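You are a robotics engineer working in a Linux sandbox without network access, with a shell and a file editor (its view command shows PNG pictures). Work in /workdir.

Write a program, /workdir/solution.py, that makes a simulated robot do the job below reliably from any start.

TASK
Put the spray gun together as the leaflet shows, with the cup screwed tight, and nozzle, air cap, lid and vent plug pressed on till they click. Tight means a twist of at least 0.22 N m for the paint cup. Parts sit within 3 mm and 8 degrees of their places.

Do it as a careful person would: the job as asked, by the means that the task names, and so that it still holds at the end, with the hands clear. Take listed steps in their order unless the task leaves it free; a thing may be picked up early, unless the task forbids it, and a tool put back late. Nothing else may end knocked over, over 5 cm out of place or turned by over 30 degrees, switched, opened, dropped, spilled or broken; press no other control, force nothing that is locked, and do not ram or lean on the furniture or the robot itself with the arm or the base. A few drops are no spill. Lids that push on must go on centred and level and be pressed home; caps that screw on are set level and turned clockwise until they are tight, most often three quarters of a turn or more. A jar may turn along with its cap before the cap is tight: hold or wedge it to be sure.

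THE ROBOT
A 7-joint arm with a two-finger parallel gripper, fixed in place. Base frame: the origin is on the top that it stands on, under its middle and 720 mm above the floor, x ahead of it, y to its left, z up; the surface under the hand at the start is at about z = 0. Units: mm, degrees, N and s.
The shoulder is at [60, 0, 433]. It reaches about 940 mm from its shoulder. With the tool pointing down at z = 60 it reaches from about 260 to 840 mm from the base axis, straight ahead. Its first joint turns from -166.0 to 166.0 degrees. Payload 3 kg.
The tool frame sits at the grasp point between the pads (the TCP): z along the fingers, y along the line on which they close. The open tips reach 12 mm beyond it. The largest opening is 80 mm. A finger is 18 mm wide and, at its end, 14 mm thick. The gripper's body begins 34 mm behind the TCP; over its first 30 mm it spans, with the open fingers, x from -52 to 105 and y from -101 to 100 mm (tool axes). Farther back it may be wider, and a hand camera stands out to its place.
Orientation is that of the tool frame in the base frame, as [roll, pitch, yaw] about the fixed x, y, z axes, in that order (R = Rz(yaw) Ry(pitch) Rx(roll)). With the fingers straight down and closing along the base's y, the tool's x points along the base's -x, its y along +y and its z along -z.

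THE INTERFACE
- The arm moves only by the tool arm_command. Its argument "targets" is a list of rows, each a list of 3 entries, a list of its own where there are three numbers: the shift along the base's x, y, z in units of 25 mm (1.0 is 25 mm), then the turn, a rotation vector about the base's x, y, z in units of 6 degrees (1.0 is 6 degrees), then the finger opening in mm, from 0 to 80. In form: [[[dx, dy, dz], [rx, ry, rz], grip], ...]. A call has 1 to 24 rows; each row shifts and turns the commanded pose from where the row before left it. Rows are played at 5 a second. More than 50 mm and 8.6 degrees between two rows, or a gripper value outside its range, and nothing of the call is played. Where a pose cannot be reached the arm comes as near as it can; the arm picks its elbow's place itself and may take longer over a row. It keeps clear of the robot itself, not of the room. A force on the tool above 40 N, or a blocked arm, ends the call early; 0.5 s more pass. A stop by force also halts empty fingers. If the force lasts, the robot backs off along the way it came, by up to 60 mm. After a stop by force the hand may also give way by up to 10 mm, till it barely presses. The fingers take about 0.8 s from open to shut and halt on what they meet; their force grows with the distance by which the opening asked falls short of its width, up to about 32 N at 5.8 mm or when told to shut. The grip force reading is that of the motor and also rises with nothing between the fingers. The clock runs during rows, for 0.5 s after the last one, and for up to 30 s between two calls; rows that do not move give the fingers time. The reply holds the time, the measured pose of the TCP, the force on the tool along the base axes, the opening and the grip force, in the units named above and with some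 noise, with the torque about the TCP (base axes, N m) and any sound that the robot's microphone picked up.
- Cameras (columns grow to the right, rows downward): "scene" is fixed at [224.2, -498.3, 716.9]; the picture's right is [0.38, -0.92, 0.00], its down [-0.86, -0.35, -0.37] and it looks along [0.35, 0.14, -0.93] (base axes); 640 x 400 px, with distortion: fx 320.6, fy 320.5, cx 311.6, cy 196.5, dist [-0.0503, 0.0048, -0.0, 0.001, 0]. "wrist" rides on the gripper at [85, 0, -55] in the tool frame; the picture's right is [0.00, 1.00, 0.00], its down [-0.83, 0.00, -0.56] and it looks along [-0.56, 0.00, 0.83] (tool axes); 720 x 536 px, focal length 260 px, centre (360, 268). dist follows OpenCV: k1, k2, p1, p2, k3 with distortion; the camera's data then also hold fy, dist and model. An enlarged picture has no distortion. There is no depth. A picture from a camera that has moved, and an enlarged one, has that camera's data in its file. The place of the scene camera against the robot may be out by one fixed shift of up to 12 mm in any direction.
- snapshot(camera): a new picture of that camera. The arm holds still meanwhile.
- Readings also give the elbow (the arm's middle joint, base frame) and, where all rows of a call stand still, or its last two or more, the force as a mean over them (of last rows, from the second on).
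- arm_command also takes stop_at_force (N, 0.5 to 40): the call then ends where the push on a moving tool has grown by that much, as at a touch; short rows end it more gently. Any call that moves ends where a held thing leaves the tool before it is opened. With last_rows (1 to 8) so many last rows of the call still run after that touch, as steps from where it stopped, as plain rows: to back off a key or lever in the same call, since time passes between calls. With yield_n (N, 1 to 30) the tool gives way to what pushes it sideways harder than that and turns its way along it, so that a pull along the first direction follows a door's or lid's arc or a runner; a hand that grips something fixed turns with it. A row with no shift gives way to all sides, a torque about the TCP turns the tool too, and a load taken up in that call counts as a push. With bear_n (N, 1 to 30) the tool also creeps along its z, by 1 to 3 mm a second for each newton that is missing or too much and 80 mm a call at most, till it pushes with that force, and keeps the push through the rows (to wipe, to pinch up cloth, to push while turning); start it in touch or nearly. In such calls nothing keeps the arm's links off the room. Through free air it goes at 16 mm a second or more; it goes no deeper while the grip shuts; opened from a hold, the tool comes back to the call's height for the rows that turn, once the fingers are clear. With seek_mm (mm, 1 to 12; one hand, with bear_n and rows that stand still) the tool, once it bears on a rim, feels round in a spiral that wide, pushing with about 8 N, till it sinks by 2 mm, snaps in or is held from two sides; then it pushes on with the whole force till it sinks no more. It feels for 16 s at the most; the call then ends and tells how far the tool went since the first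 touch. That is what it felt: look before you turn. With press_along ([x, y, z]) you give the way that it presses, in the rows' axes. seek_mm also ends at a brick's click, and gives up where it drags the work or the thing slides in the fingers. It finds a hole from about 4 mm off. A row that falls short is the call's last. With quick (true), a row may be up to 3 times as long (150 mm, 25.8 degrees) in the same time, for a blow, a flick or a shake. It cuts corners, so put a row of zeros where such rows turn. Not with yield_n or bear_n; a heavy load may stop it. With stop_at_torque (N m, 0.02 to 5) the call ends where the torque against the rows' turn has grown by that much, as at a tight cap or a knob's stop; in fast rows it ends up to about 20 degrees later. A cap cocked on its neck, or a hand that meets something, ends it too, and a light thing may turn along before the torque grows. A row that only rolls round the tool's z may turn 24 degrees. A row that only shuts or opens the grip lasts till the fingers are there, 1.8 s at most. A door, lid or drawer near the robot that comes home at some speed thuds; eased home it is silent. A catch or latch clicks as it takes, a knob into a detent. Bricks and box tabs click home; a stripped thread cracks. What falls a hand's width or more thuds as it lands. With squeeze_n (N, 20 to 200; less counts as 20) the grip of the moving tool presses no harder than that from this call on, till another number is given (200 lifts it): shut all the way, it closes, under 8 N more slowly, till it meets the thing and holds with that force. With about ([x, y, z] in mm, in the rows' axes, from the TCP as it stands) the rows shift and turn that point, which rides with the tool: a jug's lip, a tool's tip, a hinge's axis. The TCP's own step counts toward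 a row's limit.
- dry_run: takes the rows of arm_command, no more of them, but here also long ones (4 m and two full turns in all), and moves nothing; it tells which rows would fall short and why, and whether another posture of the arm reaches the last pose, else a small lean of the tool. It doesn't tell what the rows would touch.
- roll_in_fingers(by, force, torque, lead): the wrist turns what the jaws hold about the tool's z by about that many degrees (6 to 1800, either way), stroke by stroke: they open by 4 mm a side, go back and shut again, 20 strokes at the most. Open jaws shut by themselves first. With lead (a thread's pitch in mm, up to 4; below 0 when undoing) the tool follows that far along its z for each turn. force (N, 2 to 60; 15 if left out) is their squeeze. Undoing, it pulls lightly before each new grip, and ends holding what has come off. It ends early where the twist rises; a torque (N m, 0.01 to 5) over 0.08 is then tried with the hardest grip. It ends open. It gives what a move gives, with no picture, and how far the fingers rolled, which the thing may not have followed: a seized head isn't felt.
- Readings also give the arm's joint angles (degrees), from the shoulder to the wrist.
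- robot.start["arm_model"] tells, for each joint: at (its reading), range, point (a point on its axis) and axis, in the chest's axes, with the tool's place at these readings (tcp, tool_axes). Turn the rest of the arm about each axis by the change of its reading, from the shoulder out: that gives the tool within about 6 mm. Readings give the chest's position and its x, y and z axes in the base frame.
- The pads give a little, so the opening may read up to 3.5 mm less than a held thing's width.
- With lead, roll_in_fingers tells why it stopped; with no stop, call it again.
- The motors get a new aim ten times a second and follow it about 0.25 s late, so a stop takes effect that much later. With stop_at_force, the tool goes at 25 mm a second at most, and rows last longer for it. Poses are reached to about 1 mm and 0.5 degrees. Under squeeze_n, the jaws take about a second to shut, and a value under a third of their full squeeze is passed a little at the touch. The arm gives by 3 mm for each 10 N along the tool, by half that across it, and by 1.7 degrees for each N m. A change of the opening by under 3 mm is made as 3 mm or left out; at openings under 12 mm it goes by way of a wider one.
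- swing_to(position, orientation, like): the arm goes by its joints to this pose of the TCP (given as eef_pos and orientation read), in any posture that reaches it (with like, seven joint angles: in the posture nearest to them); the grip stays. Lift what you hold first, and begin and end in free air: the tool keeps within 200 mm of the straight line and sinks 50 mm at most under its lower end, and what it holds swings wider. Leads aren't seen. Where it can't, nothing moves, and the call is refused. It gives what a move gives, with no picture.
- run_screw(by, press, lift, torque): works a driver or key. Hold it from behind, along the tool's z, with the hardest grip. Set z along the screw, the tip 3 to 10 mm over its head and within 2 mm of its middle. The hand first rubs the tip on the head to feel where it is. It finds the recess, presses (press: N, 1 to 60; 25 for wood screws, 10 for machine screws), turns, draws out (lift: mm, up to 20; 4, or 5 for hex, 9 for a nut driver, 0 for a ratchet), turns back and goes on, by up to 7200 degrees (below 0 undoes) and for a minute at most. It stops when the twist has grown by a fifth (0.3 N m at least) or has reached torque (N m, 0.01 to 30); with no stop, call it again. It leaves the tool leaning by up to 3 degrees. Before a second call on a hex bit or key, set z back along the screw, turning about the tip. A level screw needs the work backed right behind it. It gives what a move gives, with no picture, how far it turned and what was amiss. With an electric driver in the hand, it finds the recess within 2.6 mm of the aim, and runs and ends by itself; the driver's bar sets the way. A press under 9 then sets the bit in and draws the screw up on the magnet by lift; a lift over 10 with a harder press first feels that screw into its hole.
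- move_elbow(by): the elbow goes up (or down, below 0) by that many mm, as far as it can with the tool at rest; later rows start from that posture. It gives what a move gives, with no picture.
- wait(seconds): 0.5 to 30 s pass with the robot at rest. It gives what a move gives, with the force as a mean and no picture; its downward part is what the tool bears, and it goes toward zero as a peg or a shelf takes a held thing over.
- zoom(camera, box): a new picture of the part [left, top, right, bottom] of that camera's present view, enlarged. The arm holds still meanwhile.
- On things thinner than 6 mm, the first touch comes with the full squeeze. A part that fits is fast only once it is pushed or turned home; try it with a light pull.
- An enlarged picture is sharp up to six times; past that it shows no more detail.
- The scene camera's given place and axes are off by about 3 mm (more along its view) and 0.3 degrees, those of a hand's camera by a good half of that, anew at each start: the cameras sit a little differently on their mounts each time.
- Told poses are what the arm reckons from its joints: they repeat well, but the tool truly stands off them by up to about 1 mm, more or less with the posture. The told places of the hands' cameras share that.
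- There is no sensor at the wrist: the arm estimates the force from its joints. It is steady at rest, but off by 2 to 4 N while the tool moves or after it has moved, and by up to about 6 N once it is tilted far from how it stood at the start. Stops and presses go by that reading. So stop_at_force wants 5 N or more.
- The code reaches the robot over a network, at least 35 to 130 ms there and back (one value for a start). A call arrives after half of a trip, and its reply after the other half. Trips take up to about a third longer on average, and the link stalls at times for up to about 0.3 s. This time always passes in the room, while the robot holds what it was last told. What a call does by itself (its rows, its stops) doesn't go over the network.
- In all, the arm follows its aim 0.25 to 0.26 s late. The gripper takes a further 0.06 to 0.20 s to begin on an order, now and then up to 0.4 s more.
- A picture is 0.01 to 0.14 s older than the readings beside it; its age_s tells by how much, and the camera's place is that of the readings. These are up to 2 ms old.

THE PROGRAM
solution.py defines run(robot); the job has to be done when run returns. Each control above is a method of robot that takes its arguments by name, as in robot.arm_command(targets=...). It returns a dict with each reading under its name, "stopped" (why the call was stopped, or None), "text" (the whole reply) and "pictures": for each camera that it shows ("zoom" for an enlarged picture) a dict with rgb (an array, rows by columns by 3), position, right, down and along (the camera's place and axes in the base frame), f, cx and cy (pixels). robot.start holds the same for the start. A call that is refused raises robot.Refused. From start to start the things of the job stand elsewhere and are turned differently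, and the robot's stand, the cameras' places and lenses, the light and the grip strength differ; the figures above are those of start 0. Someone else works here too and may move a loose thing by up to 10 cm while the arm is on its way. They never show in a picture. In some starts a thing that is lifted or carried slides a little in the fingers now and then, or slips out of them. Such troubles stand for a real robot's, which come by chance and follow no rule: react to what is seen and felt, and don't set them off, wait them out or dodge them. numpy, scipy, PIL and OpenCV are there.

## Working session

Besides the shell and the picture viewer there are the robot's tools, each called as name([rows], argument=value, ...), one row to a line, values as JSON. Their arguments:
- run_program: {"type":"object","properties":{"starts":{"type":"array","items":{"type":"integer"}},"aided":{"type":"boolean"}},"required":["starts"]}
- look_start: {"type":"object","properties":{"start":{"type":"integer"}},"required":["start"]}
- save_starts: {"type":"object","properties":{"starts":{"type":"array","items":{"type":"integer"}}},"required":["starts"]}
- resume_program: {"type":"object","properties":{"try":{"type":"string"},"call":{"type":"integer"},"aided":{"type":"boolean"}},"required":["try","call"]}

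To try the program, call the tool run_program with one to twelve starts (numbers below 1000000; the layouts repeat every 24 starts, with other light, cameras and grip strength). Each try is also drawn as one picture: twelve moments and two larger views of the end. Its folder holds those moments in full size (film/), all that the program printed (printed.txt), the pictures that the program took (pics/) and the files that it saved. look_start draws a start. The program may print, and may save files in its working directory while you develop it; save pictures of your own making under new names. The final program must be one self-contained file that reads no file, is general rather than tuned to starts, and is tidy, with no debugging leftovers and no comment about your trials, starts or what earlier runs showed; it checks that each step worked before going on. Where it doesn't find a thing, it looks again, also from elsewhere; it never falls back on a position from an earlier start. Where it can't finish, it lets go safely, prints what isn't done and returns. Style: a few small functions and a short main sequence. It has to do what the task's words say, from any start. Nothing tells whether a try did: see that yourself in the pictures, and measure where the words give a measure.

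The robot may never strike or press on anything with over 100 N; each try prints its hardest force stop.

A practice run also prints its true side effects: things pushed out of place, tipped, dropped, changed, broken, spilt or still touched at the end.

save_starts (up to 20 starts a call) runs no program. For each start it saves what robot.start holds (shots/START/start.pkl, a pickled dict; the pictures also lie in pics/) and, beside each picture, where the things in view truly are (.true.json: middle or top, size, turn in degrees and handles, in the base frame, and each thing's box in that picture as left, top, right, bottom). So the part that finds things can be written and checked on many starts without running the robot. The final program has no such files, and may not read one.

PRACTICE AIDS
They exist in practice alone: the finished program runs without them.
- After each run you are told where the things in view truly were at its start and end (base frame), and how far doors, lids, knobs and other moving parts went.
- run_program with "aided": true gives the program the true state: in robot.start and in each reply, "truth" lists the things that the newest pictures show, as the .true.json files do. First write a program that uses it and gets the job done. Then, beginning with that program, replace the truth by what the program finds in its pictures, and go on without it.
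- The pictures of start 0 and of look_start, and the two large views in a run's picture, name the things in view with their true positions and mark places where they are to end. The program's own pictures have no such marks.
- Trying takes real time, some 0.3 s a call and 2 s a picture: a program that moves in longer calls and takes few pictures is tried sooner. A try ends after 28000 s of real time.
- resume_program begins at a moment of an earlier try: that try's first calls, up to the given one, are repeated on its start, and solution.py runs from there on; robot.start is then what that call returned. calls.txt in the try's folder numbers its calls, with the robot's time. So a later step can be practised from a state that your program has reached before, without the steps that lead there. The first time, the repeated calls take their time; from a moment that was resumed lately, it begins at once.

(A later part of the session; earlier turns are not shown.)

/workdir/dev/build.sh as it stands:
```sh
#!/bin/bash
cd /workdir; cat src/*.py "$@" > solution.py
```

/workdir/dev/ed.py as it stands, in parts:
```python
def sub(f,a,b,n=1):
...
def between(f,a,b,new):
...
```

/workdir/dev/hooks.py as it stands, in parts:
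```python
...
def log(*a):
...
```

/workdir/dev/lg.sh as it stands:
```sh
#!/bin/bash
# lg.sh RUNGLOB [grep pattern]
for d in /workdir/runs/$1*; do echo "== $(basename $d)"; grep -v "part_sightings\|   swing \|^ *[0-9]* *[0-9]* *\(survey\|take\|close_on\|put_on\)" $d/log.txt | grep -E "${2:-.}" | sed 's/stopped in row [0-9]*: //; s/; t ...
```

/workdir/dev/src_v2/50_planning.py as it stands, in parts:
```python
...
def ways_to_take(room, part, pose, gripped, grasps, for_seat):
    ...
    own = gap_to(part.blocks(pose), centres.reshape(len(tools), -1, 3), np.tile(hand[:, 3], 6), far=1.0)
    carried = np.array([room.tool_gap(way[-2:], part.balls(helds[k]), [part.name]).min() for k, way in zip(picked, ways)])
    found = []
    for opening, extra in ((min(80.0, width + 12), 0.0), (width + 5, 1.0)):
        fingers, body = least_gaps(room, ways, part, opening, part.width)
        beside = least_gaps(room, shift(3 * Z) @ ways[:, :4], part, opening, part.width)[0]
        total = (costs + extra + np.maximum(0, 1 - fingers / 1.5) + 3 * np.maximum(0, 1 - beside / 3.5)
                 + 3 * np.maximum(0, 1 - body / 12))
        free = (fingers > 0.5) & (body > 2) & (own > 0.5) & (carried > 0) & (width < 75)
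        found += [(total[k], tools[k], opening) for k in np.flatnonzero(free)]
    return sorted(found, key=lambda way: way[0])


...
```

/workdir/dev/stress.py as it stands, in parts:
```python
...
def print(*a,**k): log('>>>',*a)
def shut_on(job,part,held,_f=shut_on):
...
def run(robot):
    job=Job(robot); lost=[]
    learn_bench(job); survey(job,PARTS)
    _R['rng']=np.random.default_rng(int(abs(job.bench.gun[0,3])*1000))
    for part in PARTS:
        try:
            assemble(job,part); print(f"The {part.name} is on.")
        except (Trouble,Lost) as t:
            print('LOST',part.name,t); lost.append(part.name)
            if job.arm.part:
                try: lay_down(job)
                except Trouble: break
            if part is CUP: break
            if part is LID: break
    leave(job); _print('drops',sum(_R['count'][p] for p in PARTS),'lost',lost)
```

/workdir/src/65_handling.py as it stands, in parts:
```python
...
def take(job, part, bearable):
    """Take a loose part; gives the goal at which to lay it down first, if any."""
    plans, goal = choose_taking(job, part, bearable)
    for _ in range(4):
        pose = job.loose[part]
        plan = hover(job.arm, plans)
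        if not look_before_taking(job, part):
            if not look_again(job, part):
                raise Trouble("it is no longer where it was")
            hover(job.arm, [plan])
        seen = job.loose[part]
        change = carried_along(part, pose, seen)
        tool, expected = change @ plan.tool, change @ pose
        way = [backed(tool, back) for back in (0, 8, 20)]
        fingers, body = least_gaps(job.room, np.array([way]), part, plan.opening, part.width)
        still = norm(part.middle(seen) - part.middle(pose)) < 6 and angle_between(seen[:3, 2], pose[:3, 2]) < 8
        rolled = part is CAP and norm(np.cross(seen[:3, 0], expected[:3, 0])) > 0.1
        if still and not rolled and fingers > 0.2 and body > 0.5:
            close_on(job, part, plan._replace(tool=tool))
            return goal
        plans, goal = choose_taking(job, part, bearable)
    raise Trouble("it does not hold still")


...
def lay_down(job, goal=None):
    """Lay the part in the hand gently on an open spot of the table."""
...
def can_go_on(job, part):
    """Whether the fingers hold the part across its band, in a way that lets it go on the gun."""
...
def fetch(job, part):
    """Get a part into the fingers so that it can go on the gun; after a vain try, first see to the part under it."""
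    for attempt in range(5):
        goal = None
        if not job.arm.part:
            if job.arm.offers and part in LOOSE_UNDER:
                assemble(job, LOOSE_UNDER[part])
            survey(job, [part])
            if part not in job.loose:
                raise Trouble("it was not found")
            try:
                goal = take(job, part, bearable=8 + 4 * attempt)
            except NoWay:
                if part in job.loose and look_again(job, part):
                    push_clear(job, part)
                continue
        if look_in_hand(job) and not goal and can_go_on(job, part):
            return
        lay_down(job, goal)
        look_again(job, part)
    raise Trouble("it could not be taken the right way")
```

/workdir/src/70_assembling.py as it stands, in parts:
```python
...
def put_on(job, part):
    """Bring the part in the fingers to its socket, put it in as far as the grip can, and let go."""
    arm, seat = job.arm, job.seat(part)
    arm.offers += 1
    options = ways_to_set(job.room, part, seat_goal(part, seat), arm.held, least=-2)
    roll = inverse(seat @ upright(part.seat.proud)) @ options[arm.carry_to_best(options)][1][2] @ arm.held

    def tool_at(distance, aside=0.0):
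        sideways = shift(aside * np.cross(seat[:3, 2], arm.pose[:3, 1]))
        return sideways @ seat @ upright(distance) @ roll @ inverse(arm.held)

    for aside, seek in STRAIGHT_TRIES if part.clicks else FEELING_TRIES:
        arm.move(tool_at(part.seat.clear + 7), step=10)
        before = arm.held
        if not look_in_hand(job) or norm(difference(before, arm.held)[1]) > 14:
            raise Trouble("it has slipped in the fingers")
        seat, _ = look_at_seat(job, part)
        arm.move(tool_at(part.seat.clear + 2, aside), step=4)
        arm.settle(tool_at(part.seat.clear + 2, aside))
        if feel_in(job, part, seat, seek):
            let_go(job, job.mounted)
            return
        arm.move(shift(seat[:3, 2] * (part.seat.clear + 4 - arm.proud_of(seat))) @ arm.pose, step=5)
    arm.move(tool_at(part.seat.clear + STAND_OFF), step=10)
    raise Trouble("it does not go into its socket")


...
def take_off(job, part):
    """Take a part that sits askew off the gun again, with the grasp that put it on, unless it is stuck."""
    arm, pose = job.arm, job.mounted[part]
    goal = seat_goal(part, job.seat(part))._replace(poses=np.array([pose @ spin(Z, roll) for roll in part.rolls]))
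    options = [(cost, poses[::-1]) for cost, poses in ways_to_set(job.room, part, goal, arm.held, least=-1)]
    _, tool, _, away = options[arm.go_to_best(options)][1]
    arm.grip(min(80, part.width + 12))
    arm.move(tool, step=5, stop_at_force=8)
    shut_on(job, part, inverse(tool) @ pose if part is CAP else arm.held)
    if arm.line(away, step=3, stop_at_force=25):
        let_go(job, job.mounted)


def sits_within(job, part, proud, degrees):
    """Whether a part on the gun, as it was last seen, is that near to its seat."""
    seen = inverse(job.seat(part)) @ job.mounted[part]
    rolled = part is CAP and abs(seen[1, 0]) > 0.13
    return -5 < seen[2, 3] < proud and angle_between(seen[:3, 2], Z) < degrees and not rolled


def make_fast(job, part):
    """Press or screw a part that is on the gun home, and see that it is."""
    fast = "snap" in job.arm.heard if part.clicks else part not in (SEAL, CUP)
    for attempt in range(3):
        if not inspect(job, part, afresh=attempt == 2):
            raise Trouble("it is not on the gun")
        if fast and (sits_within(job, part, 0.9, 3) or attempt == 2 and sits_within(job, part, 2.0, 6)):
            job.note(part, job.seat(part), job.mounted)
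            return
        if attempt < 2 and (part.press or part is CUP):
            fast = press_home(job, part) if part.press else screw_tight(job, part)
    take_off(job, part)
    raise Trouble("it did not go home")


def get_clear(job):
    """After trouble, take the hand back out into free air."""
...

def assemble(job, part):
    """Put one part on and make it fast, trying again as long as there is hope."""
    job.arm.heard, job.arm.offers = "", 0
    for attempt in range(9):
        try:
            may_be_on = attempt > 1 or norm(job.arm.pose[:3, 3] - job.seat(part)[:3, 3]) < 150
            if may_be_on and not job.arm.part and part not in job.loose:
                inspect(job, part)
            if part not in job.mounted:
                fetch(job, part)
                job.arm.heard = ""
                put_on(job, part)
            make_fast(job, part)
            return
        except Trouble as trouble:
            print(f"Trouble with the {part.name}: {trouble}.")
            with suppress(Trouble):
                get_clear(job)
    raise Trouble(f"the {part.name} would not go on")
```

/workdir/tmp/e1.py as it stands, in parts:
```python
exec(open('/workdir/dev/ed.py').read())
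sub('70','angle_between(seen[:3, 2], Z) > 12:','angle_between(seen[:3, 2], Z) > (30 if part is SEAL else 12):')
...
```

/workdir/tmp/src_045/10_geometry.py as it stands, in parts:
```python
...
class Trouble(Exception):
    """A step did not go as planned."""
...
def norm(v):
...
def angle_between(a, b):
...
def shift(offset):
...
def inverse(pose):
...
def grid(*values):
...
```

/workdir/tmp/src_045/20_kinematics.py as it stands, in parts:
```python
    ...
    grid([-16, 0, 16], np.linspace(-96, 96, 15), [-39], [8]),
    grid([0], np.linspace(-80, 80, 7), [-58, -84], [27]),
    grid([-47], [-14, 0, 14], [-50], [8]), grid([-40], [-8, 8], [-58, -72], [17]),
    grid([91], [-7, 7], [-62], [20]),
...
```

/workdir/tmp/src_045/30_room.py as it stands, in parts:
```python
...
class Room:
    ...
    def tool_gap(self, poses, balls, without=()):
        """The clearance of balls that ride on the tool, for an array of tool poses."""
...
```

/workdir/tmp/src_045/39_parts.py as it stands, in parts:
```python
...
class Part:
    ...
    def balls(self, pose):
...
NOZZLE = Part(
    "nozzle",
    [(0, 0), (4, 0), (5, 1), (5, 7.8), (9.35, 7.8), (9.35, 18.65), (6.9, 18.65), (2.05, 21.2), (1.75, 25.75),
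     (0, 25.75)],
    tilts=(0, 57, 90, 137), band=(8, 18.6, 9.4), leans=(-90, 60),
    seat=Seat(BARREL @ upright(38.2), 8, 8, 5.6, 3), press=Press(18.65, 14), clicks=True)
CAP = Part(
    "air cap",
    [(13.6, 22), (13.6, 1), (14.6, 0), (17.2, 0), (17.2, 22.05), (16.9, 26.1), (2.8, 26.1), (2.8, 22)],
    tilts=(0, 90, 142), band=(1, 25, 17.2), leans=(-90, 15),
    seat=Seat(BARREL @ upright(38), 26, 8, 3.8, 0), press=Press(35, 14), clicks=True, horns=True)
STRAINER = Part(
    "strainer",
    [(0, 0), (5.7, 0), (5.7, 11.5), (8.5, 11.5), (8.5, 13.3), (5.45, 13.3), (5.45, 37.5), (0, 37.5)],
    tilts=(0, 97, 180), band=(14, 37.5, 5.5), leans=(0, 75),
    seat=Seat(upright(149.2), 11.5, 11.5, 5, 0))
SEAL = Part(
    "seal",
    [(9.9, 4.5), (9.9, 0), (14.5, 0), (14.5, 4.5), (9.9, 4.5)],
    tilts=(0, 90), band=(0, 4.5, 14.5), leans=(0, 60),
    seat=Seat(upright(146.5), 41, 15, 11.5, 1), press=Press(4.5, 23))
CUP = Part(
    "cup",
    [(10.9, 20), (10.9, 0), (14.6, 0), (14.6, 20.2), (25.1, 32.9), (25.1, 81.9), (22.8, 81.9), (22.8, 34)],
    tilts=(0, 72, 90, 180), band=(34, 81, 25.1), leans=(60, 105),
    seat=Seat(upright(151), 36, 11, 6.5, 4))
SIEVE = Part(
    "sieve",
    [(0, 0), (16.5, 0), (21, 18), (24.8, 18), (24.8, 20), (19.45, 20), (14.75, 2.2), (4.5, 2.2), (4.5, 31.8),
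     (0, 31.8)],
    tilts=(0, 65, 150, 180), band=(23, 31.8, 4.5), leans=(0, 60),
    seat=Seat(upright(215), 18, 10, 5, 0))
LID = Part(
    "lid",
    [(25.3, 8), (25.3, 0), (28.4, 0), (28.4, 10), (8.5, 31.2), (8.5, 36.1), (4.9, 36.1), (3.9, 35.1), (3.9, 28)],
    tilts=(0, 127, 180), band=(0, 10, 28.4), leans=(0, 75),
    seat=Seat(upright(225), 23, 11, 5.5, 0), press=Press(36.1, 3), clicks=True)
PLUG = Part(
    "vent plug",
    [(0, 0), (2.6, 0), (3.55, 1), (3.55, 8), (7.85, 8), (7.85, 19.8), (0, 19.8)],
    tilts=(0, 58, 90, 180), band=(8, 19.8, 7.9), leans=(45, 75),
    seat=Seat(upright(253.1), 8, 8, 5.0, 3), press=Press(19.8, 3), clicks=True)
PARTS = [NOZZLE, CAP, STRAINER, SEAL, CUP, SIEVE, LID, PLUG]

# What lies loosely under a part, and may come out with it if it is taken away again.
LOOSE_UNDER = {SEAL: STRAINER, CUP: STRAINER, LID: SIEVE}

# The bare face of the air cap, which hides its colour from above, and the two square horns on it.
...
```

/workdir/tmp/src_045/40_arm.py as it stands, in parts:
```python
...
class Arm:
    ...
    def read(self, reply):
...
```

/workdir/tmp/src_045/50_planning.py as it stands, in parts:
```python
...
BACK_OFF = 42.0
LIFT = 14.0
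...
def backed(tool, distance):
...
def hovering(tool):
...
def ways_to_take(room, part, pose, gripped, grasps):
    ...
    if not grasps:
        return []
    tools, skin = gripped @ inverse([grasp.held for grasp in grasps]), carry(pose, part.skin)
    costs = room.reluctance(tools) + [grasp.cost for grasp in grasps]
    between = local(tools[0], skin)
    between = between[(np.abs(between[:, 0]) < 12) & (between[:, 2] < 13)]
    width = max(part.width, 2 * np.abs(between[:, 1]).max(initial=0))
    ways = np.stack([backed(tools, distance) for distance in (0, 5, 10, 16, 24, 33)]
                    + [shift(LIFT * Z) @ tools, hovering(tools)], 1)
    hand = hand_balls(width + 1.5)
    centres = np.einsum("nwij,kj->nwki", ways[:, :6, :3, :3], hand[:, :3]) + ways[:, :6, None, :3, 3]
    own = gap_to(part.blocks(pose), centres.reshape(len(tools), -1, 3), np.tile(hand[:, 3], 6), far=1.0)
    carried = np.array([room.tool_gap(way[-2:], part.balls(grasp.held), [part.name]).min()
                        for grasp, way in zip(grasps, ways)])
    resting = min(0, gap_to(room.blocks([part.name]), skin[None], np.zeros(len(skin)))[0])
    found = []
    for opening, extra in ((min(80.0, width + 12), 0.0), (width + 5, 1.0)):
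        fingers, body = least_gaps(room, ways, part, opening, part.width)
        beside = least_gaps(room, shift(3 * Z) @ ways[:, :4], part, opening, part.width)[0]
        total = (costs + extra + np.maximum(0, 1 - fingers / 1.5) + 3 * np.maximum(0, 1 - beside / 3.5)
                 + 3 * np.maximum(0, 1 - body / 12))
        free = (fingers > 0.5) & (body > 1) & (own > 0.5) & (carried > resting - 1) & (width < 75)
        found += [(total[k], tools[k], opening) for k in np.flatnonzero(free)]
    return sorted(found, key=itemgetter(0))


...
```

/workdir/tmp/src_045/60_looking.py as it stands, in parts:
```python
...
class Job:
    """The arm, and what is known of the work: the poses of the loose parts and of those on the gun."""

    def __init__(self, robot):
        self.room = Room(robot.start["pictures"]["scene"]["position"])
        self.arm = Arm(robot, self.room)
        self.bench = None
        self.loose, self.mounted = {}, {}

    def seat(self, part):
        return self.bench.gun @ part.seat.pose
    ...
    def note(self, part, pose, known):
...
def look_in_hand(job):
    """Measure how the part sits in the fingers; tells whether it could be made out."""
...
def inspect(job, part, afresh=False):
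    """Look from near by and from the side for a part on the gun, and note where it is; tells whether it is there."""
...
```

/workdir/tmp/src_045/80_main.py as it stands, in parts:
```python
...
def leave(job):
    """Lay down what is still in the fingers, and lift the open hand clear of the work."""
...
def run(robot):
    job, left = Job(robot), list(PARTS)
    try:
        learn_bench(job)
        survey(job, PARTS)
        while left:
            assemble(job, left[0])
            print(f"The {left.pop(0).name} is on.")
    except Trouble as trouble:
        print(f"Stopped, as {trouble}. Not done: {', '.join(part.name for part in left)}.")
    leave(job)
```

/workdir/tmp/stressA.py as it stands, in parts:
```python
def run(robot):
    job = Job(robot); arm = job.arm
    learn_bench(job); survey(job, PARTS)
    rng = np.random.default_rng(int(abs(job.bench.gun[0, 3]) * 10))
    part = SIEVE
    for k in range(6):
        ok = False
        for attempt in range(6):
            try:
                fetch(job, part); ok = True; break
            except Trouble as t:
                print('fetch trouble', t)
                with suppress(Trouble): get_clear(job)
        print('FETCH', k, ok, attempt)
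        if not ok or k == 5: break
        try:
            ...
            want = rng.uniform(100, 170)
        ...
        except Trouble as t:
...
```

View /workdir/tmp/a.png

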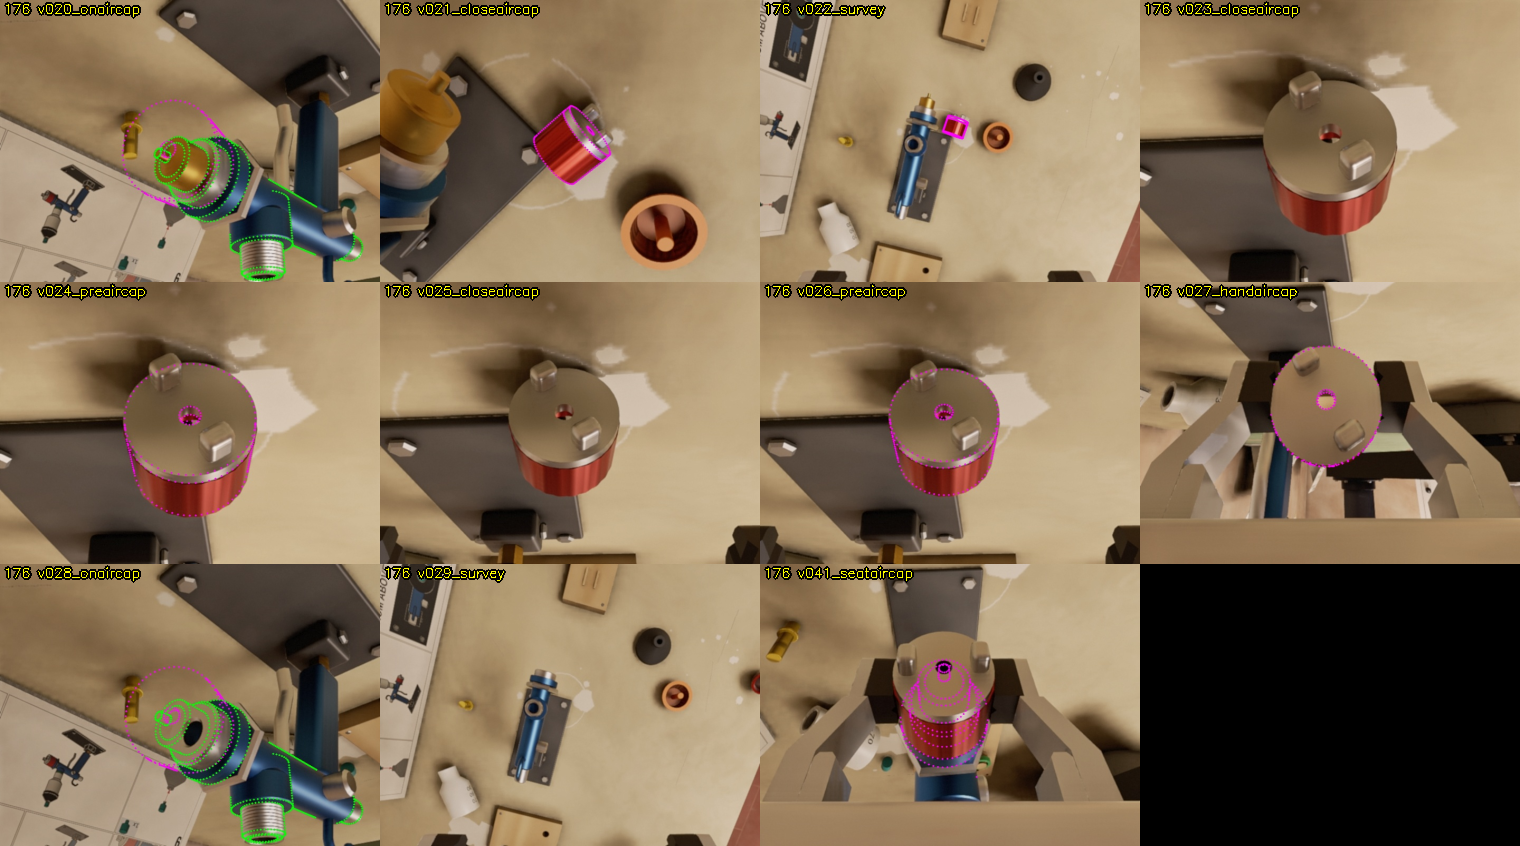

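```bash
cd /workdir; export OMP_NUM_THREADS=1 OPENBLAS_NUM_THREADS=1; cat dev/starts.py; (python3 dev/starts.py $(seq 0 2 23) > /tmp/s0a.txt 2>&1 &  python3 dev/starts.py $(seq 1 2 23) > /tmp/s0b.txt 2>&1; wait); cat /tmp/s0a.txt /tmp/s0b.txt | sort -n | cut -c1-250
```

```text
# offline planner on the start layouts: starts.py LAYOUTS...
__name__='x'
exec(open('/workdir/dev/drops.py').read())
for i in map(int,sys.argv[1:]):
    out=[]; t=time.time()
    for part in PARTS:
        job=setup(i,part); job.note(part,tpose(i,part),job.loose); r=play(job,part)
        if len(r)>1 or not r[0].startswith('ok') or int(r[0][3:])>6: out.append(SHORT[part]+' '+' '.join(r))
    print(i,'%.0fs'%(time.time()-t),' | '.join(out),flush=True)
0 29s plug move7>t90 ok 5
1 29s 
2 14s plug ok 8
3 13s 
4 29s strainer ok 9
5 23s 
6 33s plug move6>t90 ok 4
7 14s plug move5>t90 ok 4
8 10s 
9 16s cup move6>t90 ok 1 | plug move4>t90 ok 5
10 23s plug move16>t90 ok 4
11 18s seal ok 7 | cup ok 8 | plug move11>t90 ok 5
12 27s 
13 32s plug move4>t90 ok 4
14 17s seal ok 8 | plug move7>t90 ok 5
15 14s strainer ok 7 | seal ok 7 | cup move6>t90 ok 1 | plug move2>t90 ok 4
16 26s 
17 50s strainer ok 9 | plug move6>t90 ok 4
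18 29s seal ok 8 | cup move10>t90 ok 3 | plug ok 8
19 30s strainer ok 8 | plug push[30.  0.] push[116. -31.] ok 5
20 12s seal ok 7 | plug move5>t90 ok 5
21 38s seal ok 9 | cup move3>t90 ok 1 | plug move10>t90 ok 5
22 11s seal ok 7
23 11s 
```

```bash
cd /workdir; export OMP_NUM_THREADS=1 OPENBLAS_NUM_THREADS=1; cat > /tmp/e.py <<'EOF'
exec(open('/workdir/dev/ed.py').read())
sub('20','''    grid([0], np.linspace(-80, 80, 7), [-58, -84], [27]),
''','''    grid([0], np.linspace(-80, 80, 9), [-59], [28]), grid([0], np.linspace(-76, 76, 7), [-86], [31]),
''')
sub('50','''        free = (fingers > 0.5) & (body > 1) & (own > 0.5)''','''        free = (fingers > 0.5) & (body > 2) & (own > 0.5)''')
sub('50','''                    + [shift(LIFT * Z) @ tools, hovering(tools)], 1)
''','''                    + [shift(LIFT * Z) @ backed(tools, distance) for distance in (0, 21, BACK_OFF)], 1)
''')
sub('50','''room.tool_gap(way[-2:], part.balls(grasp.held), [part.name]).min()''','''room.tool_gap(way[-3:], part.balls(grasp.held), [part.name]).min()''')
sub('65','''fingers > 0.2 and body > 0.5:''','''fingers > 0.2 and body > 1.5:''')
sub('39','''# What lies loosely under a part, and may come out with it if it is taken away again.
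LOOSE_UNDER = {SEAL: STRAINER, CUP: STRAINER, LID: SIEVE}
''','''# The parts that could be knocked or drawn off again, each with the part that shuts it in, if any.
SHUT_IN_BY = {NOZZLE: CAP, CAP: None, STRAINER: CUP, SEAL: CUP, SIEVE: LID, LID: None, PLUG: None}
''')
sub('60','''    """The arm, and what is known of the work: the poses of the loose parts and of those on the gun."""
''','''    """The arm, and what is known of the work: the poses of the loose parts and of those on the gun, and what's done."""
''')
sub('60','''        self.loose, self.mounted = {}, {}

''','''        self.loose, self.mounted, self.done = {}, {}, []

    def left(self):
        return [part for part in PARTS if part not in self.done]

''')
s=open('/workdir/src/60_looking.py').read().rstrip('\n')
s+='''


def sits_within(job, part, proud, degrees):
    """Whether a part on the gun, as it was last seen, is that near to its seat."""
    seen = inverse(job.seat(part)) @ job.mounted[part]
    rolled = part is CAP and abs(seen[1, 0]) > 0.13
    return -5 < seen[2, 3] < proud and angle_between(seen[:3, 2], Z) < degrees and not rolled


def check_done(job):
    """After a vain try at the gun, or the pop of a part coming off, see that the finished parts are still in place."""
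    arm = job.arm
    for part, cover in SHUT_IN_BY.items() if arm.offers or "pop" in arm.heard else ():
        if part in job.done and cover not in job.mounted:
            if not inspect(job, part) or not sits_within(job, part, 2.0, 6):
                job.done.remove(part)
                raise Trouble(f"the {part.name} is out of place again")
            job.note(part, job.seat(part), job.mounted)
    arm.offers, arm.heard = 0, ""


'''
open('/workdir/src/60_looking.py','w').write(s)
between('70','def sits_within','def make_fast','')
sub('65','''gun; after a vain try, first see to the part under it."""''','''gun."""''')
sub('65','''            if job.arm.offers and part in LOOSE_UNDER:
                assemble(job, LOOSE_UNDER[part])
''','''            check_done(job)
''')
sub('65','''        if look_in_hand(job) and not goal and can_go_on(job, part):''','''        if look_in_hand(job) and not goal and "pop" not in job.arm.heard and can_go_on(job, part):''')
sub('70','''    arm.offers += 1
''','''    arm.offers, arm.heard = arm.offers + 1, ""
''')
s=open('/workdir/src/70_assembling.py').read()
s=s[:s.index('def assemble(')]+'''def fit_on(job, part, tries):
    """Put a part on, unless an earlier try has left it there, and make it fast."""
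    arm = job.arm
    may_be_on = tries > 2 or norm(arm.pose[:3, 3] - job.seat(part)[:3, 3]) < 150
    if may_be_on and not arm.part and part not in job.loose:
        inspect(job, part)
    if part not in job.mounted:
        fetch(job, part)
        put_on(job, part)
    make_fast(job, part)
    print(f"The {part.name} is on.")
    job.done.append(part)
    arm.offers = 0
    check_done(job)


def assemble(job):
    """Fit the parts on in their order, trying again as long as there is hope."""
    tries = Counter()
    while job.left():
        part = job.left()[0]
        tries[part] += 1
        if tries[part] > 9:
            raise Trouble(f"the {part.name} would not go on")
        try:
            fit_on(job, part, tries[part])
        except Trouble as trouble:
            print(f"Trouble with the {part.name}: {trouble}.")
            with suppress(Trouble):
                get_clear(job)


'''
open('/workdir/src/70_assembling.py','w').write(s)
sub('80','''    job, left = Job(robot), list(PARTS)
''','''    job = Job(robot)
''')
sub('80','''        while left:
            assemble(job, left[0])
            print(f"The {left.pop(0).name} is on.")
''','''        assemble(job)
''')
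sub('80','for part in left)','for part in job.left())')
EOF
python3 /tmp/e.py; cat dev/ed.py; grep -n "HAND_BALLS" src/*.py | cut -c1-170; grep -n '.\{121,\}' src/*.py; grep -n -B3 -A3 "def make_fast" src/70*; (python3 dev/starts.py $(seq 0 2 23) > /tmp/s1a.txt 2>&1 &  python3 dev/starts.py $(seq 1 2 23) > /tmp/s1b.txt 2>&1; wait); cat /tmp/s1a.txt /tmp/s1b.txt | sort -n | cut -c1-250
```

```text
def sub(f,a,b,n=1):
    f='/workdir/'+(f if '/' in f else __import__('glob').glob('/workdir/src/'+f+'*')[0][9:])
    s=open(f).read(); assert a in s,(f,a); open(f,'w').write(s.replace(a,b) if n==0 else s.replace(a,b,n))
def between(f,a,b,new):
    f='/workdir/'+(f if '/' in f else __import__('glob').glob('/workdir/src/'+f+'*')[0][9:])
    s=open(f).read(); i=s.index(a); j=s.index(b,i+1) if b else len(s); open(f,'w').write(s[:i]+new+s[j:])
src/20_kinematics.py:19:HAND_BALLS = np.vstack([
src/20_kinematics.py:103:    return np.vstack([HAND_BALLS, finger, finger * [1, -1, 1, 1]])
src/50_planning.py:26:    fingers = np.vstack([hand_balls(opening)[len(HAND_BALLS):], hand_balls(width)[len(HAND_BALLS):]])
src/50_planning.py:28:            for balls in (fingers, HAND_BALLS)]
src/50_planning.py:78:    return [grasps[k] for k, gap in zip(picked, room.tool_gap(tools[picked], HAND_BALLS, [part.name])) if gap > 2]
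src/50_planning.py:176:    gaps = np.where([within_reach(tool) for tool in tools], room.tool_gap(tools, HAND_BALLS[::-2], [part.name]), -50)
144-        let_go(job, job.mounted)
145-
146-
147:def make_fast(job, part):
148-    """Press or screw a part that is on the gun home, and see that it is."""
149-    fast = "snap" in job.arm.heard if part.clicks else part not in (SEAL, CUP)
150-    for attempt in range(3):
0 31s plug move7>t90 ok 5
1 32s 
2 18s plug move4>t90 ok 4
3 13s 
4 29s strainer ok 9
5 23s 
6 33s plug move6>t90 ok 4
7 14s plug move5>t90 ok 4
8 10s 
9 16s cup move6>t90 ok 1 | plug move4>t90 ok 5
10 23s plug move16>t90 ok 4
11 19s seal ok 7 | cup ok 8 | plug move13>t90 ok 5
12 26s cup ok 7
13 33s plug move4>t90 ok 4
14 16s seal ok 8 | plug move7>t90 ok 5
15 14s strainer ok 7 | seal ok 7 | cup move6>t90 ok 1 | plug move2>t90 ok 4
16 26s 
17 48s strainer ok 9 | plug move6>t90 ok 4
18 28s seal ok 8 | cup move10>t90 ok 3 | plug ok 8
19 30s strainer ok 8 | plug push[30.  0.] push[116. -31.] ok 5
20 12s seal ok 7 | plug move5>t90 ok 5
21 37s seal ok 9 | cup move4>t90 ok 1 | plug move10>t90 ok 5
22 12s seal ok 7 | cup ok 8
23 11s 
```

```bash
cd /workdir; cat > /tmp/e.py <<'EOF'
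exec(open('/workdir/dev/ed.py').read())
sub('70','''    shut_on(job, part, inverse(tool) @ pose if part is CAP else arm.held)
''','''    shut_on(job, part, inverse(tool) @ pose if part is CAP else arm.held)
    arm.offers = 1
''')
between('dev/stress.py','    for part in PARTS:\n        try:\n            assemble','    leave(job)','''    while job.left():
        try: assemble(job)
        except (Trouble,Lost) as t:
            part=job.left()[0]; print('LOST',part.name,t); lost.append(part.name); job.done.append(part); SHUT_IN_BY.pop(part,None)
            if job.arm.part:
                try: lay_down(job)
                except Trouble: break
            if part in (CUP,LID): break
''')
EOF
python3 /tmp/e.py
cat > dev/stress3.py <<'EOF'

# ================= dev: pops (pretended, or after really taking a part off again)
_P=dict(rng=None,done=Counter())
def fit_on(job,part,tries,_f=fit_on):
    if _P['rng'] is None: _P['rng']=np.random.default_rng(int(abs(job.bench.gun[0,3])*1000))
    _f(job,part,tries)
    if part in(NOZZLE,STRAINER,SIEVE) and not _P['done'][part] and _P['rng'].random()<0.6:
        _P['done'][part]+=1; log('>>> REMOVE',part.name); take_off(job,part)
        if job.arm.part:
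            look_in_hand(job); lay_down(job)
        job.note(part,job.seat(part),job.mounted); job.arm.offers=0; job.arm.heard=''; _P['pop']=True
def close_on(job,part,plan,_f=close_on):
    _f(job,part,plan)
    if _P.pop('pop',False) or _P['rng'].random()<0.15: job.arm.heard+='heard: pop'; log('>>> POP')
EOF
dev/build.sh dev/hooks.py dev/stress3.py; cp -r src tmp/src_048
```

```text
(no output)
```

run_program(starts=[176,127,128,129], aided=true)

```text
start 176: the program ran to its end; ended at 918 s after 822 calls; force stops 0; side effects: none; picture: runs/048_start176/film.png
truly, at the start (base frame, mm): paint strainer middle [-1.0, 602.0, 19.0], turned -168.0 degrees; cup seal middle [-45.0, 299.0, 29.0], turned 45.0 degrees; cup sieve middle [221.0, 481.0, 16.0], turned 163.0 degrees; fluid nozzle middle [272.0, 665.0, 28.0], turned 135.0 degrees; air cap middle [326.0, 720.0, 35.0], turned -135.0 degrees; paint cup middle [-96.0, 489.0, 24.0], turned 79.0 degrees; cup lid middle [316.0, 530.0, 18.0], turned -73.0 degrees; vent plug middle [-166.0, 370.0, 8.0], turned -150.0 degrees
truly, at the end (base frame, mm): cup seal middle [108.0, 530.0, 149.0], turned 41.0 degrees; air cap middle [146.0, 568.0, 125.0], turned 135.0 degrees; paint cup middle [107.0, 529.0, 192.0], turned 10.0 degrees; cup lid middle [107.0, 529.0, 243.0], turned -67.0 degrees; vent plug middle [107.0, 529.0, 263.0], turned -45.0 degrees; spray gun leaflet middle [-105.0, 737.0, 133.0], turned 42.0 degrees
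Trouble with the nozzle: out of reach.
Trouble with the lid: the sieve is out of place again.

start 127: the program ran to its end; ended at 1157 s after 1074 calls; force stops 0; side effects: none; picture: runs/048_start127/film.png
truly, at the start (base frame, mm): paint strainer middle [406.0, 561.0, 19.0], turned 10.0 degrees; cup seal middle [243.0, 798.0, 25.0], turned -95.0 degrees; cup sieve middle [163.0, 563.0, 16.0], turned -102.0 degrees; fluid nozzle middle [278.0, 337.0, 28.0], turned 0.0 degrees; air cap middle [278.0, 260.0, 35.0], turned 90.0 degrees; paint cup middle [205.0, 452.0, 24.0], turned -161.0 degrees; cup lid middle [363.0, 151.0, 18.0], turned 158.0 degrees; vent plug middle [343.0, 708.0, 8.0], turned 172.0 degrees; spray gun leaflet middle [585.0, 497.0, 133.0], turned -98.0 degrees
truly, at the end (base frame, mm): air cap middle [298.0, 494.0, 125.0], turned 180.0 degrees; paint cup middle [298.0, 550.0, 192.0], turned -119.0 degrees; cup lid middle [298.0, 550.0, 243.0], turned 163.0 degrees; vent plug middle [298.0, 550.0, 263.0], turned -56.0 degrees
Trouble with the nozzle: out of reach.
Trouble with the seal: it is not in the fingers.
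Trouble with the seal: it is not in the fingers.
Trouble with the seal: the strainer is out of place again.
Trouble with the cup: it is not in the fingers.
Trouble with the lid: the sieve is out of place again.

start 128: the program ran to its end; ended at 1037 s after 964 calls; force stops 0; side effects: none; picture: runs/048_start128/film.png
truly, at the start (base frame, mm): paint strainer middle [-1.0, 602.0, 19.0], turned -168.0 degrees; cup seal middle [-45.0, 299.0, 29.0], turned 45.0 degrees; cup sieve middle [221.0, 481.0, 16.0], turned 163.0 degrees; fluid nozzle middle [272.0, 665.0, 28.0], turned 135.0 degrees; air cap middle [326.0, 720.0, 35.0], turned -135.0 degrees; paint cup middle [-96.0, 489.0, 24.0], turned 79.0 degrees; cup lid middle [316.0, 530.0, 18.0], turned -73.0 degrees; vent plug middle [-166.0, 370.0, 8.0], turned -150.0 degrees
truly, at the end (base frame, mm): cup seal middle [107.0, 530.0, 149.0], turned -75.0 degrees; air cap middle [146.0, 568.0, 125.0], turned 134.0 degrees; paint cup middle [107.0, 529.0, 192.0], turned 64.0 degrees; cup lid middle [107.0, 529.0, 243.0], turned -73.0 degrees; vent plug middle [107.0, 529.0, 263.0], turned -44.0 degrees; spray gun leaflet middle [-105.0, 737.0, 133.0], turned 42.0 degrees
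Trouble with the nozzle: out of reach.
Trouble with the air cap: it is not in the fingers.
Trouble with the seal: a move was stopped: stopped in row 6: the force on the tool changed by as much as was asked; the commanded pose now lies on the row's line, as far along as the tool got.
Trouble with the seal: a move was stopped: stopped in row 6: the force on the tool changed by as much as was asked; the commanded pose now lies on the row's line, as far along as the tool got.
Trouble with the seal: a move was stopped: stopped in row 6: the force on the tool changed by as much as was asked; the commanded pose now lies on the row's line, as far along as the tool got.
Trouble with the seal: the strainer is out of place again.

start 129: the program ran to its end; ended at 980 s after 922 calls; force stops 0; side effects: none; picture: runs/048_start129/film.png
truly, at the start (base frame, mm): paint strainer middle [373.0, 461.0, 19.0], turned -107.0 degrees; cup seal middle [243.0, 775.0, 21.0], turned -80.0 degrees; cup sieve middle [297.0, 420.0, 16.0], turned -98.0 degrees; fluid nozzle middle [278.0, 337.0, 28.0], turned 0.0 degrees; air cap middle [278.0, 260.0, 35.0], turned 90.0 degrees; paint cup middle [410.0, 591.0, 24.0], turned 75.0 degrees; cup lid middle [134.0, 542.0, 18.0], turned 105.0 degrees; vent plug middle [283.0, 713.0, 8.0], turned -146.0 degrees
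truly, at the end (base frame, mm): cup seal middle [298.0, 550.0, 149.0], turned -99.0 degrees; air cap middle [298.0, 494.0, 125.0], turned 180.0 degrees; paint cup middle [298.0, 550.0, 192.0], turned -179.0 degrees; cup lid middle [298.0, 550.0, 243.0], turned 105.0 degrees; vent plug middle [298.0, 550.0, 263.0], turned -109.0 degrees
Trouble with the nozzle: out of reach.
Trouble with the seal: the strainer is out of place again.
```

```bash
cd /workdir; python3 dev/an.py 048 | cut -c1-700; dev/lg.sh 048_start128 "" 190 | sed -n '/REMOVE strainer/,/strainer is out/p' | grep -v "best_sight\|with_horns" | head -40; dev/lg.sh 048_start127 "" 190 | sed -n '/REMOVE strainer/,/strainer is out/p' | grep -v "best_sight\|with_horns" | head -40
```

```text
127 air cap[!out of reach.@120] strainer[lay !it is not in the fingers.@285 lay !it is not in the fingers.@317 onNone@321 onNone@327 !the strainer is out of pla@327 onNone@329] seal[onNone@388] cup[!it is not in the fingers.@512 onNone@518] sieve[lay lay onNone@752 !the sieve is out of place @752 onNone@754] vent plug[lay lay]
128 air cap[!out of reach.@124 !it is not in the fingers.@177 onNone@185] strainer[lay lay !a move was stopped: stoppe@361 lay !a move was stopped: stoppe@368 lay !a move was stopped: stoppe@378 lay onNone@403 !the strainer is out of pla@403 onNone@405] seal[lay press2@633] lid[lay]
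129 air cap[!out of reach.@120] strainer[lay lay onNone@303 !the strainer is out of pla@303 onNone@305] cup[handF@511 lay] vent plug[lay lay]
176 air cap[!out of reach.@125] strainer[lay] sieve[lay lay onNone@574 !the sieve is out of place @574 onNone@576]
 312 291 >>> REMOVE strainer
 322 304 look_in_hand True [-0.69 -0.05 -0.3 -0.05 1.35 0. ] 0.83 0.83 w 10.8 err [0.92 -1.7 -0.27] v046_handstrainer 0.8s
 322 304 lay_down
 325 308 carry 15 top 224 [58. 31. -2. 150. -26. 2. -188.] off [-2. 0. 0. -1. -8. 1. 6.]
 333 316 choose_taking seal direct c4.3 lean 0 tilt 1 open 12 held [-0. 0. 12.6] at [-269. -54. 28.] 3.0s
 337 325 look_before_taking True [0.14 -1.98 0.03 0.24 -0.13 0. ] 0.78 0.78 err [0.85 -0.67 -0.7 ] v048_preseal 1.9s
 353 338 >>> POP
 355 339 look_in_hand True [-0.24 0.33 -0.54 0.13 -1.52 0. ] 0.61 0.63 w 27.4 err [0.56 -0.85 0.41] v049_handseal 1.0s
 355 339 lay_down
 359 348 carry 26 top 95 [56. 35. -4. 147. -44. -1. -23.] off [-1. -0. 1. -0. -2. 1. 2.]
 361 350 . {'stop_at_force': 10} at [-38.73 -239.64 26.1 ] F [-2.12 -0. 0. ] w 27.1 FSTOP []
 361 350 >>> Trouble with the seal: a move was stopped: FSTOP.
 361 350 get_clear
 363 351 look_in_hand True [0.36 0.55 0.51 0.24 -1.47 0.01] 0.56 0.56 w 27.1 err [-0.81 0.79 0.02] v050_handseal 1.0s
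 363 351 lay_down
 368 356 . {'stop_at_force': 10} at [-38.37 -239.15 24.1 ] F [-1.27 -0.43 0.5 ] w 27.1 FSTOP []
 368 356 >>> Trouble with the seal: a move was stopped: FSTOP.
 368 356 get_clear
 373 359 look_in_hand True [0.41 0.01 0.04 -0.27 0.01 -0.01] 0.63 0.64 w 27.1 err [-0.68 0.25 -0.19] v051_handseal 1.0s
 373 359 lay_down
 378 363 . {'stop_at_force': 10} at [-38.94 -239.29 22.7 ] F [-1.34 -1.06 2.8 ] w 27.1 FSTOP []
 378 363 >>> Trouble with the seal: a move was stopped: FSTOP.
 378 363 get_clear
 383 366 look_in_hand True [0.33 -0.09 -0.19 -0.25 -0.04 0.09] 0.62 0.64 w 27.1 err [0.07 -0.28 -0.78] v052_handseal 0.9s
 383 366 lay_down
 390 373 . {'stop_at_force': 6} at [-38.87 -238.93 12.9 ] F [-1.84 -1.7 1.5 ] w 27.1 FSTOP []
 400 383 look_at_seat [0.18 0.61 0.53] 0.54 0.3s
 400 383 look_on_gun [-0.01 0. -0.24] 0.83 col 0.27 tilt 0.2 [-0.87 0.79 0. ] v054_onaircap 0.7s
 403 386 look_at_seat [0.11 0.71 0.45] 0.75 0.3s
 403 386 look_on_gun None 0.34 col 0.00 tilt -1.0 [-40.35 -280.09 -159.95] v055_onstrainer 0.9s
 403 386 >>> Trouble with the seal: the strainer is out of place again.
 232 208 >>> REMOVE strainer
 242 220 look_in_hand True [-1.14 0.27 -0.6 0.15 -0.95 0. ] 0.81 0.82 w 10.7 err [-2.21 0.23 0.32] v034_handstrainer 0.7s
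 242 220 lay_down
 245 225 carry 18 top 226 [90. 31. -1. 151. -8. -2. -53.] off [-1. -0. 1. 0. 1. 0. -1.]
 253 233 choose_taking seal direct c6.5 lean 30 tilt 30 open 12 held [9.1 -0. 12.96] at [-247. -55. 20.] 5.1s
 257 243 look_before_taking True [0.3 3. 2.35 9.53 0.37 0.69] 0.43 0.66 err [-1.63 1.68 -2.43] v036_preseal 1.3s
 257 243 choose_taking seal direct c4.6 lean 15 tilt 25 open 12 held [7.47 -0. 11.76] at [-250. -55. 23.] 1.3s
 260 247 look_before_taking True [-0.21 -0.32 2.5 10.29 -2.4 2.72] 0.66 0.79 err [-1.9 0.97 -0.04] v038_preseal 2.0s
 260 247 choose_taking seal direct c3.0 lean 0 tilt 20 open 12 held [2. -0. 11.4] at [-249. -55. 25.] 0.3s
 263 251 look_before_taking True [0.07 -0.5 -0.01 0.25 0.07 0.52] 0.81 0.81 err [-1.82 0.46 -0.05] v040_preseal 2.2s
 284 266 REFUSED [73.7 68.8 4.3 67. 0.2 25. -12.1] [240.9 782.8 88.1] {}
 285 266 >>> Trouble with the seal: it is not in the fingers.
 285 266 get_clear
 288 271 identify v041_survey [] 0.3s
 288 271 choose_taking seal direct c6.7 lean -15 tilt 15 open 12 held [-7.88 0. 13.3 ] at [-234. -56. 20.] 4.5s
 292 285 look_before_taking True [0.01 -0.45 0.01 -0.5 0.28 -0.06] 0.86 0.87 err [-1.7 -0.35 -0.75] v043_preseal 2.0s
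 314 300 >>> POP
 316 301 look_in_hand True [-0.4 -0.35 -0.12 0.3 -2.11 0.09] 0.74 0.74 w 27.5 err [-1.8 -1.02 0.16] v044_handseal 1.0s
 316 301 lay_down
 316 301 SWING with part
 316 301 REFUSED [85.8 55.5 -2.1 85.4 -9.3 24.8 -125.4] [140.5 745.6 120.1] {'position': array([55.76, 674.8 , 153. ]), 'like': array([96.91, 41.25, -6.65, 107.1 , -11.65, 18.8 , -80.29]), '
 317 301 >>> Trouble with the seal: it is not in the fingers.
 317 301 get_clear
 321 311 look_at_seat [0.32 -0.06 0.53] 0.66 0.4s
 321 311 look_on_gun None 0.48 col 0.00 tilt -1.0 [-224.32 -58.07 -74.75] v045_onseal 1.0s
 325 317 look_at_seat [-0.31 0.28 0.68] 0.72 0.3s
 325 317 look_on_gun [-0.13 0.08 -0.26] 0.86 col 0.23 tilt 0.4 [0.3 1.37 0. ] v046_onaircap 0.7s
 327 318 look_at_seat [-0.3 0.23 0.67] 0.79 0.3s
 327 318 look_on_gun None 0.27 col 0.00 tilt -1.0 [160.32 -236.84 -148.95] v047_onstrainer 0.8s
 327 318 >>> Trouble with the seal: the strainer is out of place again.
```

```bash
cd /workdir; dev/build.sh dev/hooks.py
```

```text
(no output)
```

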